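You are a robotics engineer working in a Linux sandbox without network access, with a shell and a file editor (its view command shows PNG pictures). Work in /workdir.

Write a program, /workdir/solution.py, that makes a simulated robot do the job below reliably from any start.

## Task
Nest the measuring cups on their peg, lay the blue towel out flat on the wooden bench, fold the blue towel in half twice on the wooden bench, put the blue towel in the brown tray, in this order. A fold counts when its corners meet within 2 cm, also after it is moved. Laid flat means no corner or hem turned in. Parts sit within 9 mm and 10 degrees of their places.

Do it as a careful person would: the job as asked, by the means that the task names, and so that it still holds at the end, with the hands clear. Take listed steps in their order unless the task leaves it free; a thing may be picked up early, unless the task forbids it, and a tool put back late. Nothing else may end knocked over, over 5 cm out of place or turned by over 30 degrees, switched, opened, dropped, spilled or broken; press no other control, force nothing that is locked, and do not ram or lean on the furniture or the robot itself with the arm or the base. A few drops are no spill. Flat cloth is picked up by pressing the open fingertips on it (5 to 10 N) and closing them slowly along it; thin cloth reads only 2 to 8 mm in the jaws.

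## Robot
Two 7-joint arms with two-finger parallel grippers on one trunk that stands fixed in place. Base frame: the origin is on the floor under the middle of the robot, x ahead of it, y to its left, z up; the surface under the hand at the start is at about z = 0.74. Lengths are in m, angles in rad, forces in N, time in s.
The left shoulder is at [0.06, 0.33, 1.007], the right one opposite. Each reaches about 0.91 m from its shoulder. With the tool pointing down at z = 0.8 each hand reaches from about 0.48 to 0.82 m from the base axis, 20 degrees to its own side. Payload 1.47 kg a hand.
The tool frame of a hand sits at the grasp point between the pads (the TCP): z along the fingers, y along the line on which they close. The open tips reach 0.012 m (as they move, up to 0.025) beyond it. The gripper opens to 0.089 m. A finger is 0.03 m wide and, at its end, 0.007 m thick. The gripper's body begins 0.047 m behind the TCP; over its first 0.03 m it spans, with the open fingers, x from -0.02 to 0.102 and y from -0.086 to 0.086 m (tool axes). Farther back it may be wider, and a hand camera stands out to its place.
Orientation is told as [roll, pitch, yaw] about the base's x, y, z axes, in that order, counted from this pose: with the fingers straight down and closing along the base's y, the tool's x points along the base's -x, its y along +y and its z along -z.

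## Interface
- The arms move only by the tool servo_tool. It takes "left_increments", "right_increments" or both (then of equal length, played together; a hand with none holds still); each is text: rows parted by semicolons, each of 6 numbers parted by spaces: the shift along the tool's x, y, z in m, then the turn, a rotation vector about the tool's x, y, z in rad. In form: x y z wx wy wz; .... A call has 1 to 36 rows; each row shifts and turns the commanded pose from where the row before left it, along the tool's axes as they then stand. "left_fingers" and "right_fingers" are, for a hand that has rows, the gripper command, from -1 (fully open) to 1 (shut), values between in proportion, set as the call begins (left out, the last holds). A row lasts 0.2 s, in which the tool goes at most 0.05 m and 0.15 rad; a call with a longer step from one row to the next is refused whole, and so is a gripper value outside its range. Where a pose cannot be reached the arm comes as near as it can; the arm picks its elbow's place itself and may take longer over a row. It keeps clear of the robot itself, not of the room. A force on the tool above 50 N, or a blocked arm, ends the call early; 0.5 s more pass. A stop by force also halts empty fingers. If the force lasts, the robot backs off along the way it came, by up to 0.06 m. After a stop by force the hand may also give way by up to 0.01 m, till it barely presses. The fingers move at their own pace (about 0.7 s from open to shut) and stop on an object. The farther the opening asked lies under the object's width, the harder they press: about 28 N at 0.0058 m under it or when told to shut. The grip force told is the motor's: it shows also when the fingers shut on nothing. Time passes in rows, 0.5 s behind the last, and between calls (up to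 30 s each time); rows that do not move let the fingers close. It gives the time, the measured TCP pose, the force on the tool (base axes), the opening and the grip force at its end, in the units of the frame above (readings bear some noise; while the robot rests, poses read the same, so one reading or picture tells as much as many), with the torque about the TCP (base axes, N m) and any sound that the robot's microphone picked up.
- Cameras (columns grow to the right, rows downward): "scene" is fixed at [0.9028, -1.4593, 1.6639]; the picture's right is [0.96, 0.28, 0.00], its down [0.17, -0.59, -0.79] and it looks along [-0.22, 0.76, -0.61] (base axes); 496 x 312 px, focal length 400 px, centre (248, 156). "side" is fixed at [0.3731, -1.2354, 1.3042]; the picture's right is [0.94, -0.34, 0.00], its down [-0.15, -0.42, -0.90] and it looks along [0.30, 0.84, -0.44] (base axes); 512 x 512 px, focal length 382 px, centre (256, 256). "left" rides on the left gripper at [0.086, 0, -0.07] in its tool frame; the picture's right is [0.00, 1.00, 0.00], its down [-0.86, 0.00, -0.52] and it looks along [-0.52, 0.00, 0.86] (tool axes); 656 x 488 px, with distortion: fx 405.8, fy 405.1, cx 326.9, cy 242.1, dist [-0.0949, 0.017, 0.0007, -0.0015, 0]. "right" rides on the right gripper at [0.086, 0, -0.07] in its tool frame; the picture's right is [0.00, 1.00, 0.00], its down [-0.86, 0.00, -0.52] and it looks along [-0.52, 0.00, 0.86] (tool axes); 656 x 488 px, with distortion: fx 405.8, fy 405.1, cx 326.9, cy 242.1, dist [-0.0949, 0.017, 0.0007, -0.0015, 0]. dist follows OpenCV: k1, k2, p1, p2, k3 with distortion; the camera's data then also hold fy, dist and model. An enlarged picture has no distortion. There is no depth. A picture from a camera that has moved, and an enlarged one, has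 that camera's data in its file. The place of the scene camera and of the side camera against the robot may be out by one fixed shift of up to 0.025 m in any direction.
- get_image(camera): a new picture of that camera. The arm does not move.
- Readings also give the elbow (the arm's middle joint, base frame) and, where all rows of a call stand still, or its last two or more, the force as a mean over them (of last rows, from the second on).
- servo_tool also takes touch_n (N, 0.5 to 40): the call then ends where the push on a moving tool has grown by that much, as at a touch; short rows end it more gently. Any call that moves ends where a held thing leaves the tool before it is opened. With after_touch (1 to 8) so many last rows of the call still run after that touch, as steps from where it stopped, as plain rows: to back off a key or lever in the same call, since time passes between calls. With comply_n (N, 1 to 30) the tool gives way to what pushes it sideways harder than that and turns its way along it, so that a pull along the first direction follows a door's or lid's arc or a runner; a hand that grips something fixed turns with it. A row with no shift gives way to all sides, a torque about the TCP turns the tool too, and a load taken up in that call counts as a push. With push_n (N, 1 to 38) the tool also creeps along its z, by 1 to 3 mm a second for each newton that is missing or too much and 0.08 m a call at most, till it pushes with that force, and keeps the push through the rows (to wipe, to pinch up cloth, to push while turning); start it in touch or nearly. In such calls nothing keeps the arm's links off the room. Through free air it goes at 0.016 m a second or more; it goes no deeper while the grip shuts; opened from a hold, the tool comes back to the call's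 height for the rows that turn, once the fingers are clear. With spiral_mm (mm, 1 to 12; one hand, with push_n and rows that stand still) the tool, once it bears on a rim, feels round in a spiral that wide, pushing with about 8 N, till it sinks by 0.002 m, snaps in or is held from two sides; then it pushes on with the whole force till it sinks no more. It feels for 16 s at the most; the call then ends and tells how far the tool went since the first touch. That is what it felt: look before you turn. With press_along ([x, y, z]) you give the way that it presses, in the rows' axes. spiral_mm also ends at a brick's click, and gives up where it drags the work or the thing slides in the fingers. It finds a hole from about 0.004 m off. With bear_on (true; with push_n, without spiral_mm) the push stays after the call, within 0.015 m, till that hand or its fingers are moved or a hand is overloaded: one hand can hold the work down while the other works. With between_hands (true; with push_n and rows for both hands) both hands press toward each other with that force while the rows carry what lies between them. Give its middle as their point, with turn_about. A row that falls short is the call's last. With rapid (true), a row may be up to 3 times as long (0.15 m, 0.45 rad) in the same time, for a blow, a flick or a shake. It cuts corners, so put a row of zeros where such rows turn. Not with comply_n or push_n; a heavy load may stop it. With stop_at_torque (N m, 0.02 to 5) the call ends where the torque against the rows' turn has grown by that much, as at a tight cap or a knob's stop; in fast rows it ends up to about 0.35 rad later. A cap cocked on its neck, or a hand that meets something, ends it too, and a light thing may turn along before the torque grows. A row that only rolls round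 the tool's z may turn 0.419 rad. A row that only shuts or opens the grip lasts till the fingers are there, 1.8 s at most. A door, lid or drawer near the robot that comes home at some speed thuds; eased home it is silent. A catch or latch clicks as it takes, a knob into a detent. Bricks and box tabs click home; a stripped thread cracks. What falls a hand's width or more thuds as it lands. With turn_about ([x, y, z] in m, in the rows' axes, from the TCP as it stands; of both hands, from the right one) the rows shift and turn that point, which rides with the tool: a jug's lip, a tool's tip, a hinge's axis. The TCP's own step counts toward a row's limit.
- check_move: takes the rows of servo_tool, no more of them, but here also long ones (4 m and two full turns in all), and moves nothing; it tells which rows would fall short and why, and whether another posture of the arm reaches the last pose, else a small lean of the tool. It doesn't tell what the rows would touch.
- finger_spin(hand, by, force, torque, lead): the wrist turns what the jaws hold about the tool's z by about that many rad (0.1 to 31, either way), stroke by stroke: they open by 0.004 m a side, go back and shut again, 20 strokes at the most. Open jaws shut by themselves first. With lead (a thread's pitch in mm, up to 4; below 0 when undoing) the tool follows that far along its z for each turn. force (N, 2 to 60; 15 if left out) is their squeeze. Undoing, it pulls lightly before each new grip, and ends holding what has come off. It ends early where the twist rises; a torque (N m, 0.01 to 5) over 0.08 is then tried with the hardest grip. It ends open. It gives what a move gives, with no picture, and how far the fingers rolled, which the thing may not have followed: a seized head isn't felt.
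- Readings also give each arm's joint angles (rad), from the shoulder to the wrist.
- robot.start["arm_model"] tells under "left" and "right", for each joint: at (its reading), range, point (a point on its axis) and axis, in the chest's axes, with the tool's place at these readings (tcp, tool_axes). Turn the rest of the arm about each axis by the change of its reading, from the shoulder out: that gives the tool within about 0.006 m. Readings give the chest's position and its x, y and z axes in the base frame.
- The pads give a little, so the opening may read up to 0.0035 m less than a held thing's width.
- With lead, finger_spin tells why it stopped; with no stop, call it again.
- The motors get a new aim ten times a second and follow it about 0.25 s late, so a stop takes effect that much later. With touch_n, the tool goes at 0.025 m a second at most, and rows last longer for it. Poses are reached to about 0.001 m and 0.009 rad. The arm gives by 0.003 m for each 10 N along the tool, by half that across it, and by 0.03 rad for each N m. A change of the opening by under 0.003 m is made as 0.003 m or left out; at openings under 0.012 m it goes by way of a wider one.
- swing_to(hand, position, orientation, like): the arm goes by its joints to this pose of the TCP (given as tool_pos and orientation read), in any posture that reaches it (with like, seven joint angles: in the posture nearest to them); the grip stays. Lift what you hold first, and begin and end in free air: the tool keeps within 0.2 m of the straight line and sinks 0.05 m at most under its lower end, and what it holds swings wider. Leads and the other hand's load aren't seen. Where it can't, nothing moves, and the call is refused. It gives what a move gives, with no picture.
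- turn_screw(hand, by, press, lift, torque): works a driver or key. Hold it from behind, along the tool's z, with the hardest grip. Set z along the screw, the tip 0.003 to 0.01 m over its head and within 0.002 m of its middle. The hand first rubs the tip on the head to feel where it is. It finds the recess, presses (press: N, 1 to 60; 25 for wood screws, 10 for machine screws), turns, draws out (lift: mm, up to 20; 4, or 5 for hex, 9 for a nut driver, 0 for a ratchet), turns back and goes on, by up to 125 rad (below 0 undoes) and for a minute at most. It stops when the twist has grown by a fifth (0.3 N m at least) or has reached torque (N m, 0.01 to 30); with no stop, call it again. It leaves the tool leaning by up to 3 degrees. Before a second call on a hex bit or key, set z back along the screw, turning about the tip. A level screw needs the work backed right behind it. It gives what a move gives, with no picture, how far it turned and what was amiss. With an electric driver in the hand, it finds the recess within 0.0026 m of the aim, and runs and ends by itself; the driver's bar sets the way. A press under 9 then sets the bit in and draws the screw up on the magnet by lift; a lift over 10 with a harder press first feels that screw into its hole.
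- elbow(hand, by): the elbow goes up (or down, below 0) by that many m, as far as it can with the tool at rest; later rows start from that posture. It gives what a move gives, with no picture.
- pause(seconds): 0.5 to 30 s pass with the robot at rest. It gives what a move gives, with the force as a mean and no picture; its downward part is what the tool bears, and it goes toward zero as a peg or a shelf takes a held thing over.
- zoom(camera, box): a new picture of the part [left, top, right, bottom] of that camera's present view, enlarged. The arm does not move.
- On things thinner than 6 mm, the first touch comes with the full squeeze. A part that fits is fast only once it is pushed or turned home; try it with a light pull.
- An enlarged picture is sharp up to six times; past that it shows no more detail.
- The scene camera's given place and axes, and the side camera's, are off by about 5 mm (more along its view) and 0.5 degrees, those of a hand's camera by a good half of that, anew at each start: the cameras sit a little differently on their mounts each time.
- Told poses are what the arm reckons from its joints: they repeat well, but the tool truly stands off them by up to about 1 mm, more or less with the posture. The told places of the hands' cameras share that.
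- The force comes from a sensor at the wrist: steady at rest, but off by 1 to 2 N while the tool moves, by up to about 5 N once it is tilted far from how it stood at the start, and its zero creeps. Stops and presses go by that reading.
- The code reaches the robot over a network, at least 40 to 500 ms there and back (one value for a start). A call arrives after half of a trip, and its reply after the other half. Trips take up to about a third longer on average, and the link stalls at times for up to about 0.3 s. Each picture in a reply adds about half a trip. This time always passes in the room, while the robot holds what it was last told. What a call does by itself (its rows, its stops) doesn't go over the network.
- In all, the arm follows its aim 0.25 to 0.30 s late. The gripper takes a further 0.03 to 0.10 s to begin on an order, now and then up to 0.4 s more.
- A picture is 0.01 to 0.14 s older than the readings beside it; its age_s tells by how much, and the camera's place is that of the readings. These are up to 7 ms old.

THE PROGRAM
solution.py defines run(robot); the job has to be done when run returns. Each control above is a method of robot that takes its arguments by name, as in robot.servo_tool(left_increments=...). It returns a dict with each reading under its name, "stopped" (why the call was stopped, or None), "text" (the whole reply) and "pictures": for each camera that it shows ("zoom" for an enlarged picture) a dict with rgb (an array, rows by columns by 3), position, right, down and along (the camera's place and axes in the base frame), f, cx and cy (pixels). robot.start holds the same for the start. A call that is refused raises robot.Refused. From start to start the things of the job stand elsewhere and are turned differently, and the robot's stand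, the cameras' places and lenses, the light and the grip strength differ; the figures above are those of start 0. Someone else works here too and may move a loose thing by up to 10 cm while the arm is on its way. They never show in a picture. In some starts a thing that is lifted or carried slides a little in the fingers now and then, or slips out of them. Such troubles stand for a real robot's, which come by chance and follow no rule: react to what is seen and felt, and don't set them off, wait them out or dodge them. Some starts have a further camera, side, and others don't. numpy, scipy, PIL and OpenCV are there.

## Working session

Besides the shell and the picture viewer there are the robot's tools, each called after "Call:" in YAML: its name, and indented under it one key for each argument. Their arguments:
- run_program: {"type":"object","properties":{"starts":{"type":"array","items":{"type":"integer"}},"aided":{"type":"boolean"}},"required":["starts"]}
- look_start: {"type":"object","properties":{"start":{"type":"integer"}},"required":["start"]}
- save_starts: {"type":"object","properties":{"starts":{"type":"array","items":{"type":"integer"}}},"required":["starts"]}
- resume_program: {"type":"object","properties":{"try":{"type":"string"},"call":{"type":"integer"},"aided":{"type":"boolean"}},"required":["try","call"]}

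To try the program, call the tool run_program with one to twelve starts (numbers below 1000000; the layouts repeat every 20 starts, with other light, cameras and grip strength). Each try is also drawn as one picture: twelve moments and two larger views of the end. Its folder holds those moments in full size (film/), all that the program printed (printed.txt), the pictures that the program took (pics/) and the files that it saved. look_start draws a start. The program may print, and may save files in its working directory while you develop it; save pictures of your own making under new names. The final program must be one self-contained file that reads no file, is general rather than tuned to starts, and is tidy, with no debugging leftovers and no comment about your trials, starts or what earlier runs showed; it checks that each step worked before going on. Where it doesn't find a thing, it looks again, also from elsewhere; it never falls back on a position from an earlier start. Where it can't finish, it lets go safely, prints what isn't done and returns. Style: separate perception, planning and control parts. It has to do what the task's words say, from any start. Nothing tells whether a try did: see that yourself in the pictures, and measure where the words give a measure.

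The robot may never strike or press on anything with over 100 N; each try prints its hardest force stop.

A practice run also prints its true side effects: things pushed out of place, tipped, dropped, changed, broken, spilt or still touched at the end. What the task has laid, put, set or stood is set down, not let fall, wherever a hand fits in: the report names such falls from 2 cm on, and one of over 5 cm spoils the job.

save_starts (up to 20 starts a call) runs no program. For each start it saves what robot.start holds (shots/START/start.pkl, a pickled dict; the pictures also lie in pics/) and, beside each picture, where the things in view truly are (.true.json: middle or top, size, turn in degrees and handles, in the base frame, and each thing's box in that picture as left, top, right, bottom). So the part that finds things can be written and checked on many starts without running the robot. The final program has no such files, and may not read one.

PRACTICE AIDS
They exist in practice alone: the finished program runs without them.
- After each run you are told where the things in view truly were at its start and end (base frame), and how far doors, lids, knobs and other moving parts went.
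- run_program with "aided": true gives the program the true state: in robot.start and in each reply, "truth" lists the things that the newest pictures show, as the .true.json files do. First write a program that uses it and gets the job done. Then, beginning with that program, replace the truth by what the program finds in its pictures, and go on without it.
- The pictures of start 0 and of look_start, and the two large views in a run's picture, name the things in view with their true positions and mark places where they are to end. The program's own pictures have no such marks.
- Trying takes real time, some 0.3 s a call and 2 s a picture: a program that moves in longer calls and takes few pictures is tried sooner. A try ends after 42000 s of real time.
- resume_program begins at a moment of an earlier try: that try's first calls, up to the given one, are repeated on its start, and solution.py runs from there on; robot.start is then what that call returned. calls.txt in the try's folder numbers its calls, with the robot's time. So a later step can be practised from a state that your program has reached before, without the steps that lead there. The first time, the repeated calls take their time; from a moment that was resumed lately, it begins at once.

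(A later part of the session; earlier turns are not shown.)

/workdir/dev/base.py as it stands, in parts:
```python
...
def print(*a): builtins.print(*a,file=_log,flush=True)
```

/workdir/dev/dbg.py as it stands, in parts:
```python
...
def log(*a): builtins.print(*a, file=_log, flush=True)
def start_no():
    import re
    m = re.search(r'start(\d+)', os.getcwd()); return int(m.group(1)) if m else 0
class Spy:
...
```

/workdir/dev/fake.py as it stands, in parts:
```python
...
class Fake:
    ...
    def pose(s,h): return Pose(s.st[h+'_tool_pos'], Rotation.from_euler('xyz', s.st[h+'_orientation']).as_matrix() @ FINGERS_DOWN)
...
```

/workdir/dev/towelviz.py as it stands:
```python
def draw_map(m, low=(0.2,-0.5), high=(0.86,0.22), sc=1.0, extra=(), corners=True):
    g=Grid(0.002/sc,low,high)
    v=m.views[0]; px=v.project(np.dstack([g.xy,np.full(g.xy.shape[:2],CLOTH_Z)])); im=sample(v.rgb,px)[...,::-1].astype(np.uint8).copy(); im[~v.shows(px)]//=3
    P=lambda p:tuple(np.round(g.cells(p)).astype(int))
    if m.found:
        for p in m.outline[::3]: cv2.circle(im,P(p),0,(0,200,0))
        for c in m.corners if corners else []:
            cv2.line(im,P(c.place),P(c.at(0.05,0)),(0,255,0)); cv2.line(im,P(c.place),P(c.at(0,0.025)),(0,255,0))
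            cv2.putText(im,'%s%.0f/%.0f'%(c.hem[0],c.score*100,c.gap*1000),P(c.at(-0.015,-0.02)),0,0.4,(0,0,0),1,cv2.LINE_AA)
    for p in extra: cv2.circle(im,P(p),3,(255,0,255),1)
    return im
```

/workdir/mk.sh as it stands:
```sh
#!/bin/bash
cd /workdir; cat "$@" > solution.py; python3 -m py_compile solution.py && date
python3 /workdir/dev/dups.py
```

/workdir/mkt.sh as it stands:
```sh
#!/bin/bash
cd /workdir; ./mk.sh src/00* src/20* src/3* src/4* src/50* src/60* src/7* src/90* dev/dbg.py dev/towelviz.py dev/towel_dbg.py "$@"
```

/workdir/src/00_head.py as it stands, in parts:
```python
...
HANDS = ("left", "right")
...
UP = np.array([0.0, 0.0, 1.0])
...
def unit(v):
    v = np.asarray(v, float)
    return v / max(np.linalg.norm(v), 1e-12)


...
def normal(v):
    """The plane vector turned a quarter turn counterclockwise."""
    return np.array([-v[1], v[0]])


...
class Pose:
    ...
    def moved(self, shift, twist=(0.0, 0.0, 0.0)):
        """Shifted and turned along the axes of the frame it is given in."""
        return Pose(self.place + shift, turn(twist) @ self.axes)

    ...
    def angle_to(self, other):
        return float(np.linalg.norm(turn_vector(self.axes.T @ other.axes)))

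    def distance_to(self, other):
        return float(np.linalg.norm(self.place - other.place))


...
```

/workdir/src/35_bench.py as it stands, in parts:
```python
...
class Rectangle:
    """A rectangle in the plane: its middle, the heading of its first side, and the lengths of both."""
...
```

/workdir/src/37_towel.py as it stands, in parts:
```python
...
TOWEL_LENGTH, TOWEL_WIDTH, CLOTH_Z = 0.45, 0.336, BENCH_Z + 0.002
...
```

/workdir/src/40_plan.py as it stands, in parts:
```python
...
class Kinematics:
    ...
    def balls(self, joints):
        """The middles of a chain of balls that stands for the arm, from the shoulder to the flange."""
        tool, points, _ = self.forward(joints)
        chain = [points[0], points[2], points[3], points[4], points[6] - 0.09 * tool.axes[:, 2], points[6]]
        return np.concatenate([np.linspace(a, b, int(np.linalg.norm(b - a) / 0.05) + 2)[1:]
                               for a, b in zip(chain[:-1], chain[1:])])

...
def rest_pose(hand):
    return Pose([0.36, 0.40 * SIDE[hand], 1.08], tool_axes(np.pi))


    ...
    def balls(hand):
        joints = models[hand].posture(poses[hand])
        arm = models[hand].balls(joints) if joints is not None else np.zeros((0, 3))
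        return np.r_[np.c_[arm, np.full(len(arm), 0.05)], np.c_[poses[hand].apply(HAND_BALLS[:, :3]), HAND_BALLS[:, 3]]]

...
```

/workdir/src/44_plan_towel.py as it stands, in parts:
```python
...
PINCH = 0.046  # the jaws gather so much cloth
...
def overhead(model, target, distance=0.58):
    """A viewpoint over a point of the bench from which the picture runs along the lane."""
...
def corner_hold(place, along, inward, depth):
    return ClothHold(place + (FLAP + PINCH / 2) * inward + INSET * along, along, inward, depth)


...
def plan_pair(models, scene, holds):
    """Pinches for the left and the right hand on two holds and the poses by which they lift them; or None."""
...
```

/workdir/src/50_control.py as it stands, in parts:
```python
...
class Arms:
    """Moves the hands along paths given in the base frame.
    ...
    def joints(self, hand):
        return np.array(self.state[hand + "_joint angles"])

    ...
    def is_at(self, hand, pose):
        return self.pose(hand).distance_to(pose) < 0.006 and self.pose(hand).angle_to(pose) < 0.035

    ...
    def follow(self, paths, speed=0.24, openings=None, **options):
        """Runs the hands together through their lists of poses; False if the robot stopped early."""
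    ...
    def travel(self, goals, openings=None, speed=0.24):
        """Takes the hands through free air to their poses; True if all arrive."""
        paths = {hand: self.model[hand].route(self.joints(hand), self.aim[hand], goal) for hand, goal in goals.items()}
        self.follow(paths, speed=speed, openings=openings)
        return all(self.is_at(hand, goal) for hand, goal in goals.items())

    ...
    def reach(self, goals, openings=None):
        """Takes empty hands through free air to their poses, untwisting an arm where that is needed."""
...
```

```bash
cd /workdir && python3 - <<'E'
import glob,re,ast,numpy as np,collections
n=0;tot=0
for f in sorted(glob.glob('/workdir/runs/039_*/log.txt')+glob.glob('/workdir/runs/04[0124]_*/log.txt')):
    L=open(f).read().splitlines()
    for i,l in enumerate(L):
        if l.startswith('ACTION') and l.split()[1] in('hem','edge','blind'):
            rest=[]
            for m in L[i+1:]:
                if m.startswith('LOOK'): break
                rest.append(m)
            t='\n'.join(rest); tot+=1
            if 'not reached' in t: print(f[14:25],'NOT REACHED',l[:90], 'NO WAY' in t); continue
            p=[k for k,m in enumerate(rest) if m.startswith('  PINCH')]
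            if p and 'SPAN' not in t and 'trail' not in t and 'left the tool' not in t and min(float(x) for x in re.findall(r"': ([\d.]+)",rest[p[0]]))>0.0007:
                print(f[14:25],'SHORT',re.findall(r'q\[[^\]]*\]',rest[p[0]-1]),re.findall(r'q\[[^\]]*\]',rest[p[0]+1]))
print(tot)
E
cat > dev/exp_self.py <<'E'
class S(Scene):
    def __init__(s,edge,y,ang):
        s.edge=edge; s.bed=Rectangle((edge+0.265,y),ang,(0.49,0.336)); s.lane=y
    def room(s,p): return 1
    def floor(s,p): return 0
_clearance=clearance
def real_gap(arms):
    B={h:arms.model[h].balls(arms.joints(h)) for h in HANDS}
    return (np.linalg.norm((B['left'][:,None]-B['right'][None]),axis=-1)-0.1).min()
def run(robot):
    global clearance
    r=Spy(robot); arms=Arms(r); models=arms.model
    cases=[((0.61,-0.2),(0.36,-0.3)),((0.63,-0.26),(0.33,-0.24)),((0.65,-0.27),(0.35,-0.3)),((0.64,-0.28),(0.40,-0.3)),((0.58,-0.27),(0.33,-0.2)),((0.67,-0.26),(0.40,-0.28)),((0.62,-0.33),(0.38,-0.36)),((0.55,-0.32),(0.31,-0.36)),((0.61,-0.27),(0.34,-0.2))]
    use_elbow=start_no()%2; sc=S(0.216,-0.07,0.0)
    for far,near in cases:
        far,near=np.array(far),np.array(near); u=unit(far-near)
        holds=[corner_hold(near,u,normal(u),TOWEL_LENGTH),corner_hold(far,-u,normal(u),TOWEL_LENGTH)]
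        clearance=lambda m,p: _clearance(m,p)+0.12
        plan=plan_pair(models,sc,holds); clearance=_clearance
        if not plan: log('CASE',far,near,'no plan'); continue
        pair,lift=plan
        def tell(tag,goal): log('CASE',far,near,tag,'model %.3f real %.3f'%(clearance(models,goal),real_gap(arms)),[('%.4f'%arms.pose(h).distance_to(goal[h]),'%.3f'%arms.pose(h).angle_to(goal[h])) for h in HANDS],arms.state['stopped'],np.round(arms.joints('left'),1),np.round(arms.joints('right'),1),arms.state['text'][:200].replace('\n',' ') if any(not arms.is_at(h,goal[h]) for h in HANDS) else '')
        arms.reach({'right':overhead(models['right'],sc.bed.middle),'left':rest_pose('left')})
        hover={p.hand:p.pose.moved(0.11*UP) for p in pair[::-1]}
        log('PLAN',[(p.hand,p.side,p.lean,p.hold.spot) for p in pair],[round(clearance(models,s),3) for s in lift])
        if use_elbow:
            arms.travel({'right':hover['right']})
            arms.state=r.elbow(hand='right',by=-0.08)
            arms.travel({'left':hover['left']})
        else: log('reach',arms.reach(hover))
        tell('hover',hover)
        arms.follow({h:[s[h] for s in lift] for h in HANDS}); tell('lift',lift[-1])
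    arms.reach({h:rest_pose(h) for h in HANDS})
E
./mkt.sh dev/exp_self.py
```

```text
042_start66 NOT REACHED ACTION edge 1.31 best -0.19 ['(0.35 -0.37) #1@40', '(0.51 -0.48) #2@211'] faces [1, 1] lea False
042_start66 NOT REACHED ACTION hem -0.43 best -0.93 ['(0.41 0.03) #3@43', '(0.64 0.02) #0@46'] faces [-1, -1] lean False
042_start69 SHORT ['q[ 3.1 -1.1 -2.2  1.4 -0.9  1.1  1.1]', 'q[ 0.7  0.2  0.1  2.4 -0.   0.5  0.9]'] ['q[ 3.1 -0.8 -1.6  0.8 -1.   2.   1.8]', 'q[ 0.6 -0.1 -0.2  1.6 -0.   1.6 -0.6]']
044_start76 SHORT ['q[ 3.  -1.1 -2.1  1.4 -1.   1.2 -0.7]', 'q[ 0.3  0.2 -0.2  2.3  0.1  0.6 -1.1]'] ['q[ 3.  -0.8 -1.6  0.9 -1.   2.  -0.7]', 'q[ 0.3  0.1 -0.1  1.4  0.   1.7 -1.2]']
044_start83 SHORT ['q[ 2.6 -1.  -1.9  1.9 -1.1  1.1 -0.9]', 'q[ 0.7  0.4 -0.2  2.1  0.1  0.6  2.3]'] ['q[ 3.1 -0.5 -1.7  1.  -0.5  1.9 -0.5]', 'q[ 0.6 -0.3 -0.3  1.4 -0.1  2.   2. ]']
044_start83 NOT REACHED ACTION edge 0.47 best 0.30 ['(0.47 -0.10) #2@55', '(0.70 -0.16) #3@34'] faces [-1, -1] lea False
777
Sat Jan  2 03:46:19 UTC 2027
```

Call:
run_program:
  starts: [2,1]
  aided: true

```text
start 2: the program ran to its end; ended at 144 s after 40 calls; force stops 0; side effects: none; picture: runs/045_start2/film.png
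truly, at the start (base frame, m): teal measuring cup middle [0.344, 0.186, 0.784], turned -90.0 degrees; yellow measuring cup middle [0.354, 0.348, 0.772], turned 158.0 degrees; pink measuring cup middle [0.491, 0.205, 0.772], turned 180.0 degrees; orange measuring cup middle [0.602, 0.197, 0.772], turned 23.0 degrees; white measuring cup middle [0.57, 0.346, 0.772], turned 124.0 degrees; blue towel middle [0.403, -0.055, 0.761], its own corners [[0.498, -0.135, 0.741], [0.423, 0.003, 0.752], [0.448, -0.01, 0.762], [0.335, -0.171, 0.742]], 27% lying open; wooden bench top [0.615, -0.11, 0.74], turned -90.0 degrees; linen tray top [0.424, -0.418, 0.746], turned -94.0 degrees; cup board middle [0.441, 0.244, 0.746], turned -90.0 degrees; brown tray middle [0.424, -0.418, 0.757], turned -94.0 degrees
truly, at the end (base frame, m): teal measuring cup middle [0.344, 0.186, 0.784], turned -90.0 degrees; yellow measuring cup middle [0.354, 0.348, 0.772], turned 158.0 degrees; pink measuring cup middle [0.491, 0.205, 0.772], turned 180.0 degrees; orange measuring cup middle [0.602, 0.197, 0.772], turned 23.0 degrees; white measuring cup middle [0.57, 0.346, 0.772], turned 124.0 degrees; blue towel middle [0.403, -0.055, 0.761], its own corners [[0.498, -0.135, 0.741], [0.423, 0.003, 0.752], [0.448, -0.01, 0.762], [0.335, -0.171, 0.742]], 27% lying open; wooden bench top [0.615, -0.11, 0.74], turned -90.0 degrees; linen tray top [0.424, -0.418, 0.746], turned -94.0 degrees; brown tray middle [0.424, -0.418, 0.757], turned -94.0 degrees; cup board middle [0.441, 0.244, 0.746], turned -90.0 degrees

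start 1: the program ran to its end; ended at 187 s after 60 calls; force stops 0; side effects: none; picture: runs/045_start1/film.png
truly, at the start (base frame, m): teal measuring cup middle [0.376, 0.245, 0.784], turned -93.0 degrees; yellow measuring cup middle [0.342, 0.414, 0.774], turned -36.0 degrees; pink measuring cup middle [0.528, 0.246, 0.772], turned -163.0 degrees; orange measuring cup middle [0.742, 0.291, 0.76], turned 142.0 degrees; white measuring cup middle [0.556, 0.413, 0.772], turned -145.0 degrees; blue towel middle [0.448, -0.02, 0.759], its own corners [[0.518, -0.128, 0.741], [0.47, 0.037, 0.741], [0.515, 0.026, 0.761], [0.332, -0.106, 0.742]], 29% lying open; wooden bench top [0.665, -0.06, 0.74], turned -90.0 degrees; linen tray top [0.459, -0.418, 0.746], turned -103.0 degrees; cup board middle [0.476, 0.299, 0.746], turned -93.0 degrees
truly, at the end (base frame, m): teal measuring cup middle [0.376, 0.245, 0.784], turned -93.0 degrees; yellow measuring cup middle [0.342, 0.414, 0.774], turned -36.0 degrees; pink measuring cup middle [0.528, 0.246, 0.772], turned -163.0 degrees; orange measuring cup middle [0.742, 0.291, 0.76], turned 142.0 degrees; white measuring cup middle [0.556, 0.413, 0.772], turned -145.0 degrees; blue towel middle [0.448, -0.02, 0.759], its own corners [[0.518, -0.128, 0.741], [0.47, 0.037, 0.741], [0.515, 0.026, 0.761], [0.332, -0.106, 0.742]], 29% lying open; wooden bench top [0.665, -0.06, 0.74], turned -90.0 degrees; linen tray top [0.459, -0.418, 0.746], turned -103.0 degrees; brown tray middle [0.459, -0.418, 0.757], turned -103.0 degrees; cup board middle [0.476, 0.299, 0.746], turned -93.0 degrees
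```

```bash
cd /workdir; ls; ls src dev; wc -l src/*; grep -v '^#' runs/045_start2/log.txt | cut -c1-220 | head -60; echo ------; grep -v '^#' runs/045_start1/log.txt | cut -c1-220 | head -60
```

```text
__pycache__
cupsum.sh
dev
fl.sh
maps.py
mk.sh
mkt.sh
pics
runs
shots
shots.py
show.py
solution.py
src
src_bak_015
src_bak_029
src_bak_030
src_bak_032
src_bak_034
src_bak_035
src_bak_038
src_bak_039
src_bak_040
src_bak_042
src_bak_044
src_bak_cups
start0
sum.sh
tmp
tools_sheet.py
dev:
base.py
callpic.py
colours.py
colours2.py
cupdata.py
dbg.py
dups.py
empty.py
exp1.py
exp2.py
exp3.py
exp4.py
exp5.py
exp6.py
exp_common.py
exp_cycles.py
exp_self.py
fake.py
fit_dims.py
fit_fingers.py
force.py
fsheet.py
kin.py
lookpic.py
looks_of.sh
offline.py
old_control.py
proto_fold.py
queue.json
run_cups.py
run_e1.py
run_e2.py
run_e3.py
run_e4.py
run_e5.py
run_e6.py
run_e7.py
run_t1.py
run_t2.py
run_t3.py
run_t4.py
run_t5.py
run_t6.py
shotpic.py
stack.py
t1.py
t2.py
t3.py
t4.py
t5.py
t6.py
t7.py
t8.py
t9.py
test_cups.py
test_grasp.py
test_mount.py
test_mount2.py
test_rect.py
towel_dbg.py
towelviz.py
truth.py
wsheet.py
zoommap.py

src:
00_head.py
20_vision.py
30_cups.py
35_bench.py
37_towel.py
40_plan.py
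42_plan_cups.py
44_plan_towel.py
50_control.py
60_cupjob.py
70_toweljob.py
90_run.py
   131 src/00_head.py
   253 src/20_vision.py
   242 src/30_cups.py
   104 src/35_bench.py
   238 src/37_towel.py
   138 src/40_plan.py
   173 src/42_plan_cups.py
   345 src/44_plan_towel.py
   179 src/50_control.py
   244 src/60_cupjob.py
   458 src/70_toweljob.py
    71 src/90_run.py
  2576 total
PLAN [('left', 1, np.float64(0.0), array([ 0.575, -0.166])), ('right', 1, np.float64(0.0), array([ 0.362, -0.251]))] [np.float64(-0.009), np.float64(-0.007), np.float64(-0.004), np.float64(0.018)]
reach True
CASE [ 0.61 -0.2 ] [ 0.36 -0.3 ] hover model -0.007 real 0.107 [('0.0016', '0.006'), ('0.0007', '0.004')] None [ 0.8  1.1 -0.1  0.5  0.1  1.5 -2. ] [ 0.2 -0.4  0.   2.7  0.   0.8 -0.1] 
CASE [ 0.61 -0.2 ] [ 0.36 -0.3 ] lift model 0.018 real 0.171 [('0.0006', '0.005'), ('0.0005', '0.002')] None [ 0.8  0.3 -0.4  0.9  0.1  1.7 -1.1] [ 0.3  0.2 -0.   0.8  0.   1.9 -1.3] 
PLAN [('left', 1, np.float64(0.0), array([ 0.353, -0.196])), ('right', -1, np.float64(0.0), array([ 0.613, -0.214]))] [np.float64(0.001), np.float64(0.068), np.float64(0.103), np.float64(0.121)]
reach True
CASE [ 0.63 -0.26] [ 0.33 -0.24] hover model 0.003 real -0.005 [('0.0012', '0.005'), ('0.0010', '0.002')] None [ 0.9  0.5  0.2  1.6 -0.1  1.   1.1] [ 0.4  0.4 -0.2  1.8  0.1  1.   0.2] 
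CASE [ 0.63 -0.26] [ 0.33 -0.24] lift model 0.121 real 0.196 [('0.0009', '0.007'), ('0.0011', '0.009')] None [ 0.4  0.3  0.2  0.8 -0.1  1.8 -1. ] [ 0.5  0.2 -0.3  0.8  0.1  1.9  1.8] 
PLAN [('left', 1, np.float64(0.0), array([ 0.365, -0.253])), ('right', -1, np.float64(0.0), array([ 0.626, -0.227]))] [np.float64(-0.026), np.float64(0.039), np.float64(0.103), np.float64(0.121)]
reach True
CASE [ 0.65 -0.27] [ 0.35 -0.3 ] hover model -0.023 real -0.026 [('0.0019', '0.003'), ('0.0018', '0.005')] None [ 0.7  0.8  0.6  1.2 -0.4  1.2  1.4] [ 0.5  0.5 -0.3  1.7  0.2  1.  -0. ] 
CASE [ 0.65 -0.27] [ 0.35 -0.3 ] lift model 0.121 real -0.032 [('0.5144', '1.607'), ('0.3858', '1.560')] None [ 0.7  0.7  0.6  1.3 -0.4  1.2  1.3] [ 0.5  0.4 -0.4  1.7  0.2  1.1  0.1] time: 41.2 left_tool_pos: [0.3706, -
PLAN [('left', 1, np.float64(0.0), array([ 0.416, -0.253])), ('right', -1, np.float64(0.0), array([ 0.616, -0.237]))] [np.float64(-0.042), np.float64(0.012), np.float64(0.045), np.float64(0.067)]
reach True
CASE [ 0.64 -0.28] [ 0.4 -0.3] hover model -0.040 real -0.042 [('0.0008', '0.005'), ('0.0011', '0.004')] None [ 0.8  0.9  0.5  1.  -0.4  1.3  1.3] [ 0.3  0.4 -0.2  1.8  0.1  1.   0. ] 
CASE [ 0.64 -0.28] [ 0.4 -0.3] lift model 0.067 real -0.038 [('0.4883', '1.608'), ('0.3873', '1.543')] None [ 0.7  0.9  0.5  1.1 -0.4  1.3  1.2] [ 0.4  0.4 -0.2  1.7  0.1  1.1  0.1] time: 55.3 left_tool_pos: [0.4189, -0.
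PLAN [('left', 1, np.float64(0.0), array([ 0.361, -0.162])), ('right', -1, np.float64(0.0), array([ 0.573, -0.221]))] [np.float64(0.017), np.float64(0.063), np.float64(0.063), np.float64(0.085)]
reach True
CASE [ 0.58 -0.27] [ 0.33 -0.2 ] hover model 0.018 real 0.014 [('0.0020', '0.004'), ('0.0008', '0.005')] None [ 0.4  0.6  0.7  1.7 -0.4  1.   1. ] [ 0.3  0.3 -0.1  2.   0.   0.9  0.5] 
CASE [ 0.58 -0.27] [ 0.33 -0.2 ] lift model 0.085 real 0.163 [('0.0016', '0.004'), ('0.0012', '0.005')] None [-0.   0.3  0.9  0.9 -0.4  1.7 -0.9] [ 0.4  0.2 -0.2  0.8  0.1  1.9  1.8] 
PLAN [('left', 1, np.float64(0.0), array([ 0.417, -0.234])), ('right', -1, np.float64(0.0), array([ 0.647, -0.217]))] [np.float64(-0.038), np.float64(0.031), np.float64(0.074), np.float64(0.096)]
reach True
CASE [ 0.67 -0.26] [ 0.4  -0.28] hover model -0.036 real -0.039 [('0.0018', '0.002'), ('0.0018', '0.003')] None [-1.6 -1.1  2.1  1.1  0.9  1.4  0.7] [ 0.3  0.5 -0.1  1.6  0.1  1.   0.1] 
CASE [ 0.67 -0.26] [ 0.4  -0.28] lift model 0.096 real -0.034 [('0.4858', '1.599'), ('0.3902', '1.529')] None [-1.6 -1.   2.1  1.2  0.8  1.4  0.6] [ 0.3  0.5 -0.1  1.6  0.1  1.1  0.2] time: 79.8 left_tool_pos: [0.4188, -
PLAN [('left', 1, np.float64(0.06999999999999999), array([ 0.394, -0.313])), ('right', -1, np.float64(0.0), array([ 0.595, -0.288]))] [np.float64(-0.035), np.float64(-0.002), np.float64(0.046), np.float64(0.068)]
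reach True
CASE [ 0.62 -0.33] [ 0.38 -0.36] hover model 0.052 real -0.029 [('0.0029', '0.005'), ('0.0013', '0.005')] None [ 1.1  1.3  0.3  0.4 -0.3  1.5  1.3] [ 0.2  0.3 -0.1  1.9  0.   0.9 -0.1] 
CASE [ 0.62 -0.33] [ 0.38 -0.36] lift model 0.068 real -0.032 [('0.5324', '1.658'), ('0.3953', '1.577')] None [ 1.1  1.4  0.4 -0.1 -0.4  1.7  1.1] [ 0.2  0.3 -0.1  1.8  0.   1.   0.1] time: 100.3 left_tool_pos: [0.3982, 
PLAN [('left', 1, np.float64(0.0), array([ 0.322, -0.312])), ('right', -1, np.float64(0.0), array([ 0.523, -0.279]))] [np.float64(-0.03), np.float64(-0.001), np.float64(0.047), np.float64(0.07)]
reach True
CASE [ 0.55 -0.32] [ 0.31 -0.36] hover model -0.028 real -0.030 [('0.0011', '0.002'), ('0.0002', '0.005')] None [ 0.9  1.   0.6  0.9 -0.5  1.4  1.5] [ 0.2  0.1 -0.1  2.2  0.   0.8 -0.1] 
CASE [ 0.55 -0.32] [ 0.31 -0.36] lift model 0.070 real 0.147 [('0.0013', '0.005'), ('0.0015', '0.006')] None [-0.   0.4  1.   0.8 -0.4  1.7 -0.8] [ 0.4  0.3 -0.1  0.8  0.   1.9  1.9] 
PLAN [('left', 1, np.float64(0.0), array([ 0.371, -0.161])), ('right', -1, np.float64(0.0), array([ 0.602, -0.221]))] [np.float64(0.02), np.float64(0.078), np.float64(0.082), np.float64(0.101)]
reach True
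CASE [ 0.61 -0.27] [ 0.34 -0.2 ] hover model 0.022 real 0.016 [('0.0016', '0.005'), ('0.0017', '0.007')] None [-1.2 -0.9  1.9  1.6  0.9  1.3  0.2] [ 0.3  0.4 -0.1  1.8  0.   0.9  0.4] 
CASE [ 0.61 -0.27] [ 0.34 -0.2 ] lift model 0.101 real 0.175 [('0.0013', '0.003'), ('0.0017', '0.006')] None [-2.1 -0.5  2.   0.7  0.7  1.9 -1.3] [ 0.4  0.3 -0.2  0.8  0.1  1.9  1.8] 
------
PLAN [('left', 1, np.float64(0.0), array([ 0.575, -0.166])), ('right', 1, np.float64(0.0), array([ 0.362, -0.251]))] [np.float64(-0.009), np.float64(-0.007), np.float64(-0.004), np.float64(0.018)]
CASE [ 0.61 -0.2 ] [ 0.36 -0.3 ] hover model -0.007 real 0.109 [('0.0017', '0.003'), ('0.0013', '0.003')] None [ 0.8  1.2 -0.1  0.4  0.1  1.5 -2. ] [ 1.4 -0.9 -1.1  2.7 -0.8  1.2  0.5] 
CASE [ 0.61 -0.2 ] [ 0.36 -0.3 ] lift model 0.018 real 0.170 [('0.0017', '0.003'), ('0.0017', '0.002')] None [ 0.8  0.3 -0.4  0.9  0.1  1.7 -1.1] [ 2.7 -0.5 -1.6  0.8 -0.8  2.1 -1. ] 
PLAN [('left', 1, np.float64(0.0), array([ 0.353, -0.196])), ('right', -1, np.float64(0.0), array([ 0.613, -0.214]))] [np.float64(0.001), np.float64(0.068), np.float64(0.103), np.float64(0.121)]
CASE [ 0.63 -0.26] [ 0.33 -0.24] hover model 0.003 real 0.040 [('0.1940', '0.020'), ('0.0009', '0.002')] None [ 0.7 -0.   0.2  2.2  0.   1.   0.8] [ 1.2  0.9 -1.3  1.7  0.9  1.3 -0.3] time: 37.8 left_tool_pos: [0.3544, -
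CASE [ 0.63 -0.26] [ 0.33 -0.24] lift model 0.121 real 0.042 [('0.4035', '1.547'), ('0.4156', '1.515')] None [ 0.7 -0.   0.1  2.2  0.   1.   0.8] [ 1.2  0.9 -1.3  1.7  0.9  1.3 -0.3] time: 38.9 left_tool_pos: [0.3546, -0
PLAN [('left', 1, np.float64(0.0), array([ 0.365, -0.253])), ('right', -1, np.float64(0.0), array([ 0.626, -0.227]))] [np.float64(-0.026), np.float64(0.039), np.float64(0.103), np.float64(0.121)]
CASE [ 0.65 -0.27] [ 0.35 -0.3 ] hover model -0.023 real 0.044 [('0.2463', '0.035'), ('0.0010', '0.004')] None [ 0.7 -0.   0.2  2.1 -0.   1.   0.9] [ 1.1  0.9 -1.3  1.7  0.9  1.3 -0.5] time: 56.2 left_tool_pos: [0.3644, 
CASE [ 0.65 -0.27] [ 0.35 -0.3 ] lift model 0.121 real 0.042 [('0.3931', '1.656'), ('0.4195', '1.680')] None [ 0.7  0.   0.2  2.1 -0.   1.   0.9] [ 1.1  0.9 -1.3  1.7  0.9  1.3 -0.5] time: 57.2 left_tool_pos: [0.3637, -0
PLAN [('left', 1, np.float64(0.0), array([ 0.416, -0.253])), ('right', -1, np.float64(0.0), array([ 0.616, -0.237]))] [np.float64(-0.042), np.float64(0.012), np.float64(0.045), np.float64(0.067)]
CASE [ 0.64 -0.28] [ 0.4 -0.3] hover model -0.040 real 0.025 [('0.2171', '0.029'), ('0.0009', '0.007')] None [ 0.7  0.1  0.1  1.9 -0.   1.1  0.9] [ 1.1  0.9 -1.3  1.7  0.9  1.3 -0.5] time: 74.1 left_tool_pos: [0.3985, -0
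CASE [ 0.64 -0.28] [ 0.4 -0.3] lift model 0.067 real 0.027 [('0.3826', '1.655'), ('0.4221', '1.658')] None [ 0.7  0.1  0.1  1.9 -0.   1.1  0.9] [ 1.1  0.9 -1.3  1.7  0.9  1.3 -0.5] time: 75.9 left_tool_pos: [0.3992, -0.0
PLAN [('left', 1, np.float64(0.0), array([ 0.361, -0.162])), ('right', -1, np.float64(0.0), array([ 0.573, -0.221]))] [np.float64(0.017), np.float64(0.063), np.float64(0.063), np.float64(0.085)]
CASE [ 0.58 -0.27] [ 0.33 -0.2 ] hover model 0.018 real 0.017 [('0.1234', '0.054'), ('0.0010', '0.002')] None [ 0.8  0.1  0.1  2.1 -0.   1.   0.7] [ 1.3  0.8 -1.4  1.9  0.9  1.2 -0.1] time: 95.3 left_tool_pos: [0.3605, -
CASE [ 0.58 -0.27] [ 0.33 -0.2 ] lift model 0.085 real 0.016 [('0.4209', '1.390'), ('0.4130', '1.312')] None [ 0.8  0.1  0.1  2.1 -0.   1.   0.7] [ 1.3  0.8 -1.4  1.9  0.9  1.2 -0.1] time: 97.1 left_tool_pos: [0.3608, -0
PLAN [('left', 1, np.float64(0.0), array([ 0.417, -0.234])), ('right', -1, np.float64(0.0), array([ 0.647, -0.217]))] [np.float64(-0.038), np.float64(0.031), np.float64(0.074), np.float64(0.096)]
CASE [ 0.67 -0.26] [ 0.4  -0.28] hover model -0.036 real 0.034 [('0.2129', '0.020'), ('0.0011', '0.007')] None [ 0.7  0.1  0.1  2.  -0.   1.   0.9] [ 1.   1.  -1.3  1.5  1.   1.3 -0.4] time: 114.7 left_tool_pos: [0.399, 
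CASE [ 0.67 -0.26] [ 0.4  -0.28] lift model 0.096 real 0.034 [('0.3831', '1.657'), ('0.4239', '1.648')] None [ 0.7  0.1  0.1  2.  -0.   1.   0.9] [ 1.   1.  -1.3  1.5  0.9  1.3 -0.4] time: 115.7 left_tool_pos: [0.399, -0
PLAN [('left', 1, np.float64(0.06999999999999999), array([ 0.394, -0.313])), ('right', -1, np.float64(0.0), array([ 0.595, -0.288]))] [np.float64(-0.035), np.float64(-0.002), np.float64(0.046), np.float64(0.068)]
CASE [ 0.62 -0.33] [ 0.38 -0.36] hover model 0.052 real 0.042 [('0.2780', '0.049'), ('0.0006', '0.008')] None [ 0.7  0.1  0.2  2.  -0.1  1.   1. ] [ 1.1  0.9 -1.4  1.8  0.9  1.3 -0.6] time: 134.7 left_tool_pos: [0.3815, 
CASE [ 0.62 -0.33] [ 0.38 -0.36] lift model 0.068 real 0.041 [('0.3802', '1.666'), ('0.4302', '1.711')] None [ 0.7  0.1  0.2  2.  -0.1  1.   1. ] [ 1.1  0.9 -1.4  1.8  0.9  1.3 -0.6] time: 135.6 left_tool_pos: [0.3809, -
PLAN [('left', 1, np.float64(0.0), array([ 0.322, -0.312])), ('right', -1, np.float64(0.0), array([ 0.523, -0.279]))] [np.float64(-0.03), np.float64(-0.001), np.float64(0.047), np.float64(0.07)]
CASE [ 0.55 -0.32] [ 0.31 -0.36] hover model -0.028 real -0.001 [('0.0013', '0.008'), ('0.0005', '0.004')] None [ 1.1  1.   0.3  0.9 -0.2  1.3  1.4] [-1.2  0.8  1.5  2.1 -0.9  1.2  0.6] 
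CASE [ 0.55 -0.32] [ 0.31 -0.36] lift model 0.070 real 0.144 [('0.0024', '0.006'), ('0.0017', '0.004')] None [ 0.3  0.3  0.4  0.9 -0.2  1.7 -1. ] [-0.3  0.4  1.2  0.8 -0.5  2.   2.1] 
PLAN [('left', 1, np.float64(0.0), array([ 0.371, -0.161])), ('right', -1, np.float64(0.0), array([ 0.602, -0.221]))] [np.float64(0.02), np.float64(0.078), np.float64(0.082), np.float64(0.101)]
CASE [ 0.61 -0.27] [ 0.34 -0.2 ] hover model 0.022 real 0.109 [('0.0012', '0.004'), ('0.0014', '0.005')] None [ 0.4  0.6  0.8  1.7 -0.5  1.1  1. ] [-0.9  1.2  1.6  1.7 -1.2  1.5  1.1] 
CASE [ 0.61 -0.27] [ 0.34 -0.2 ] lift model 0.101 real 0.177 [('0.0007', '0.004'), ('0.0010', '0.006')] None [ 0.1  0.5  1.   0.7 -0.5  1.8 -0.9] [-0.5  0.6  1.6  0.8 -0.8  2.1  2.2] 
```

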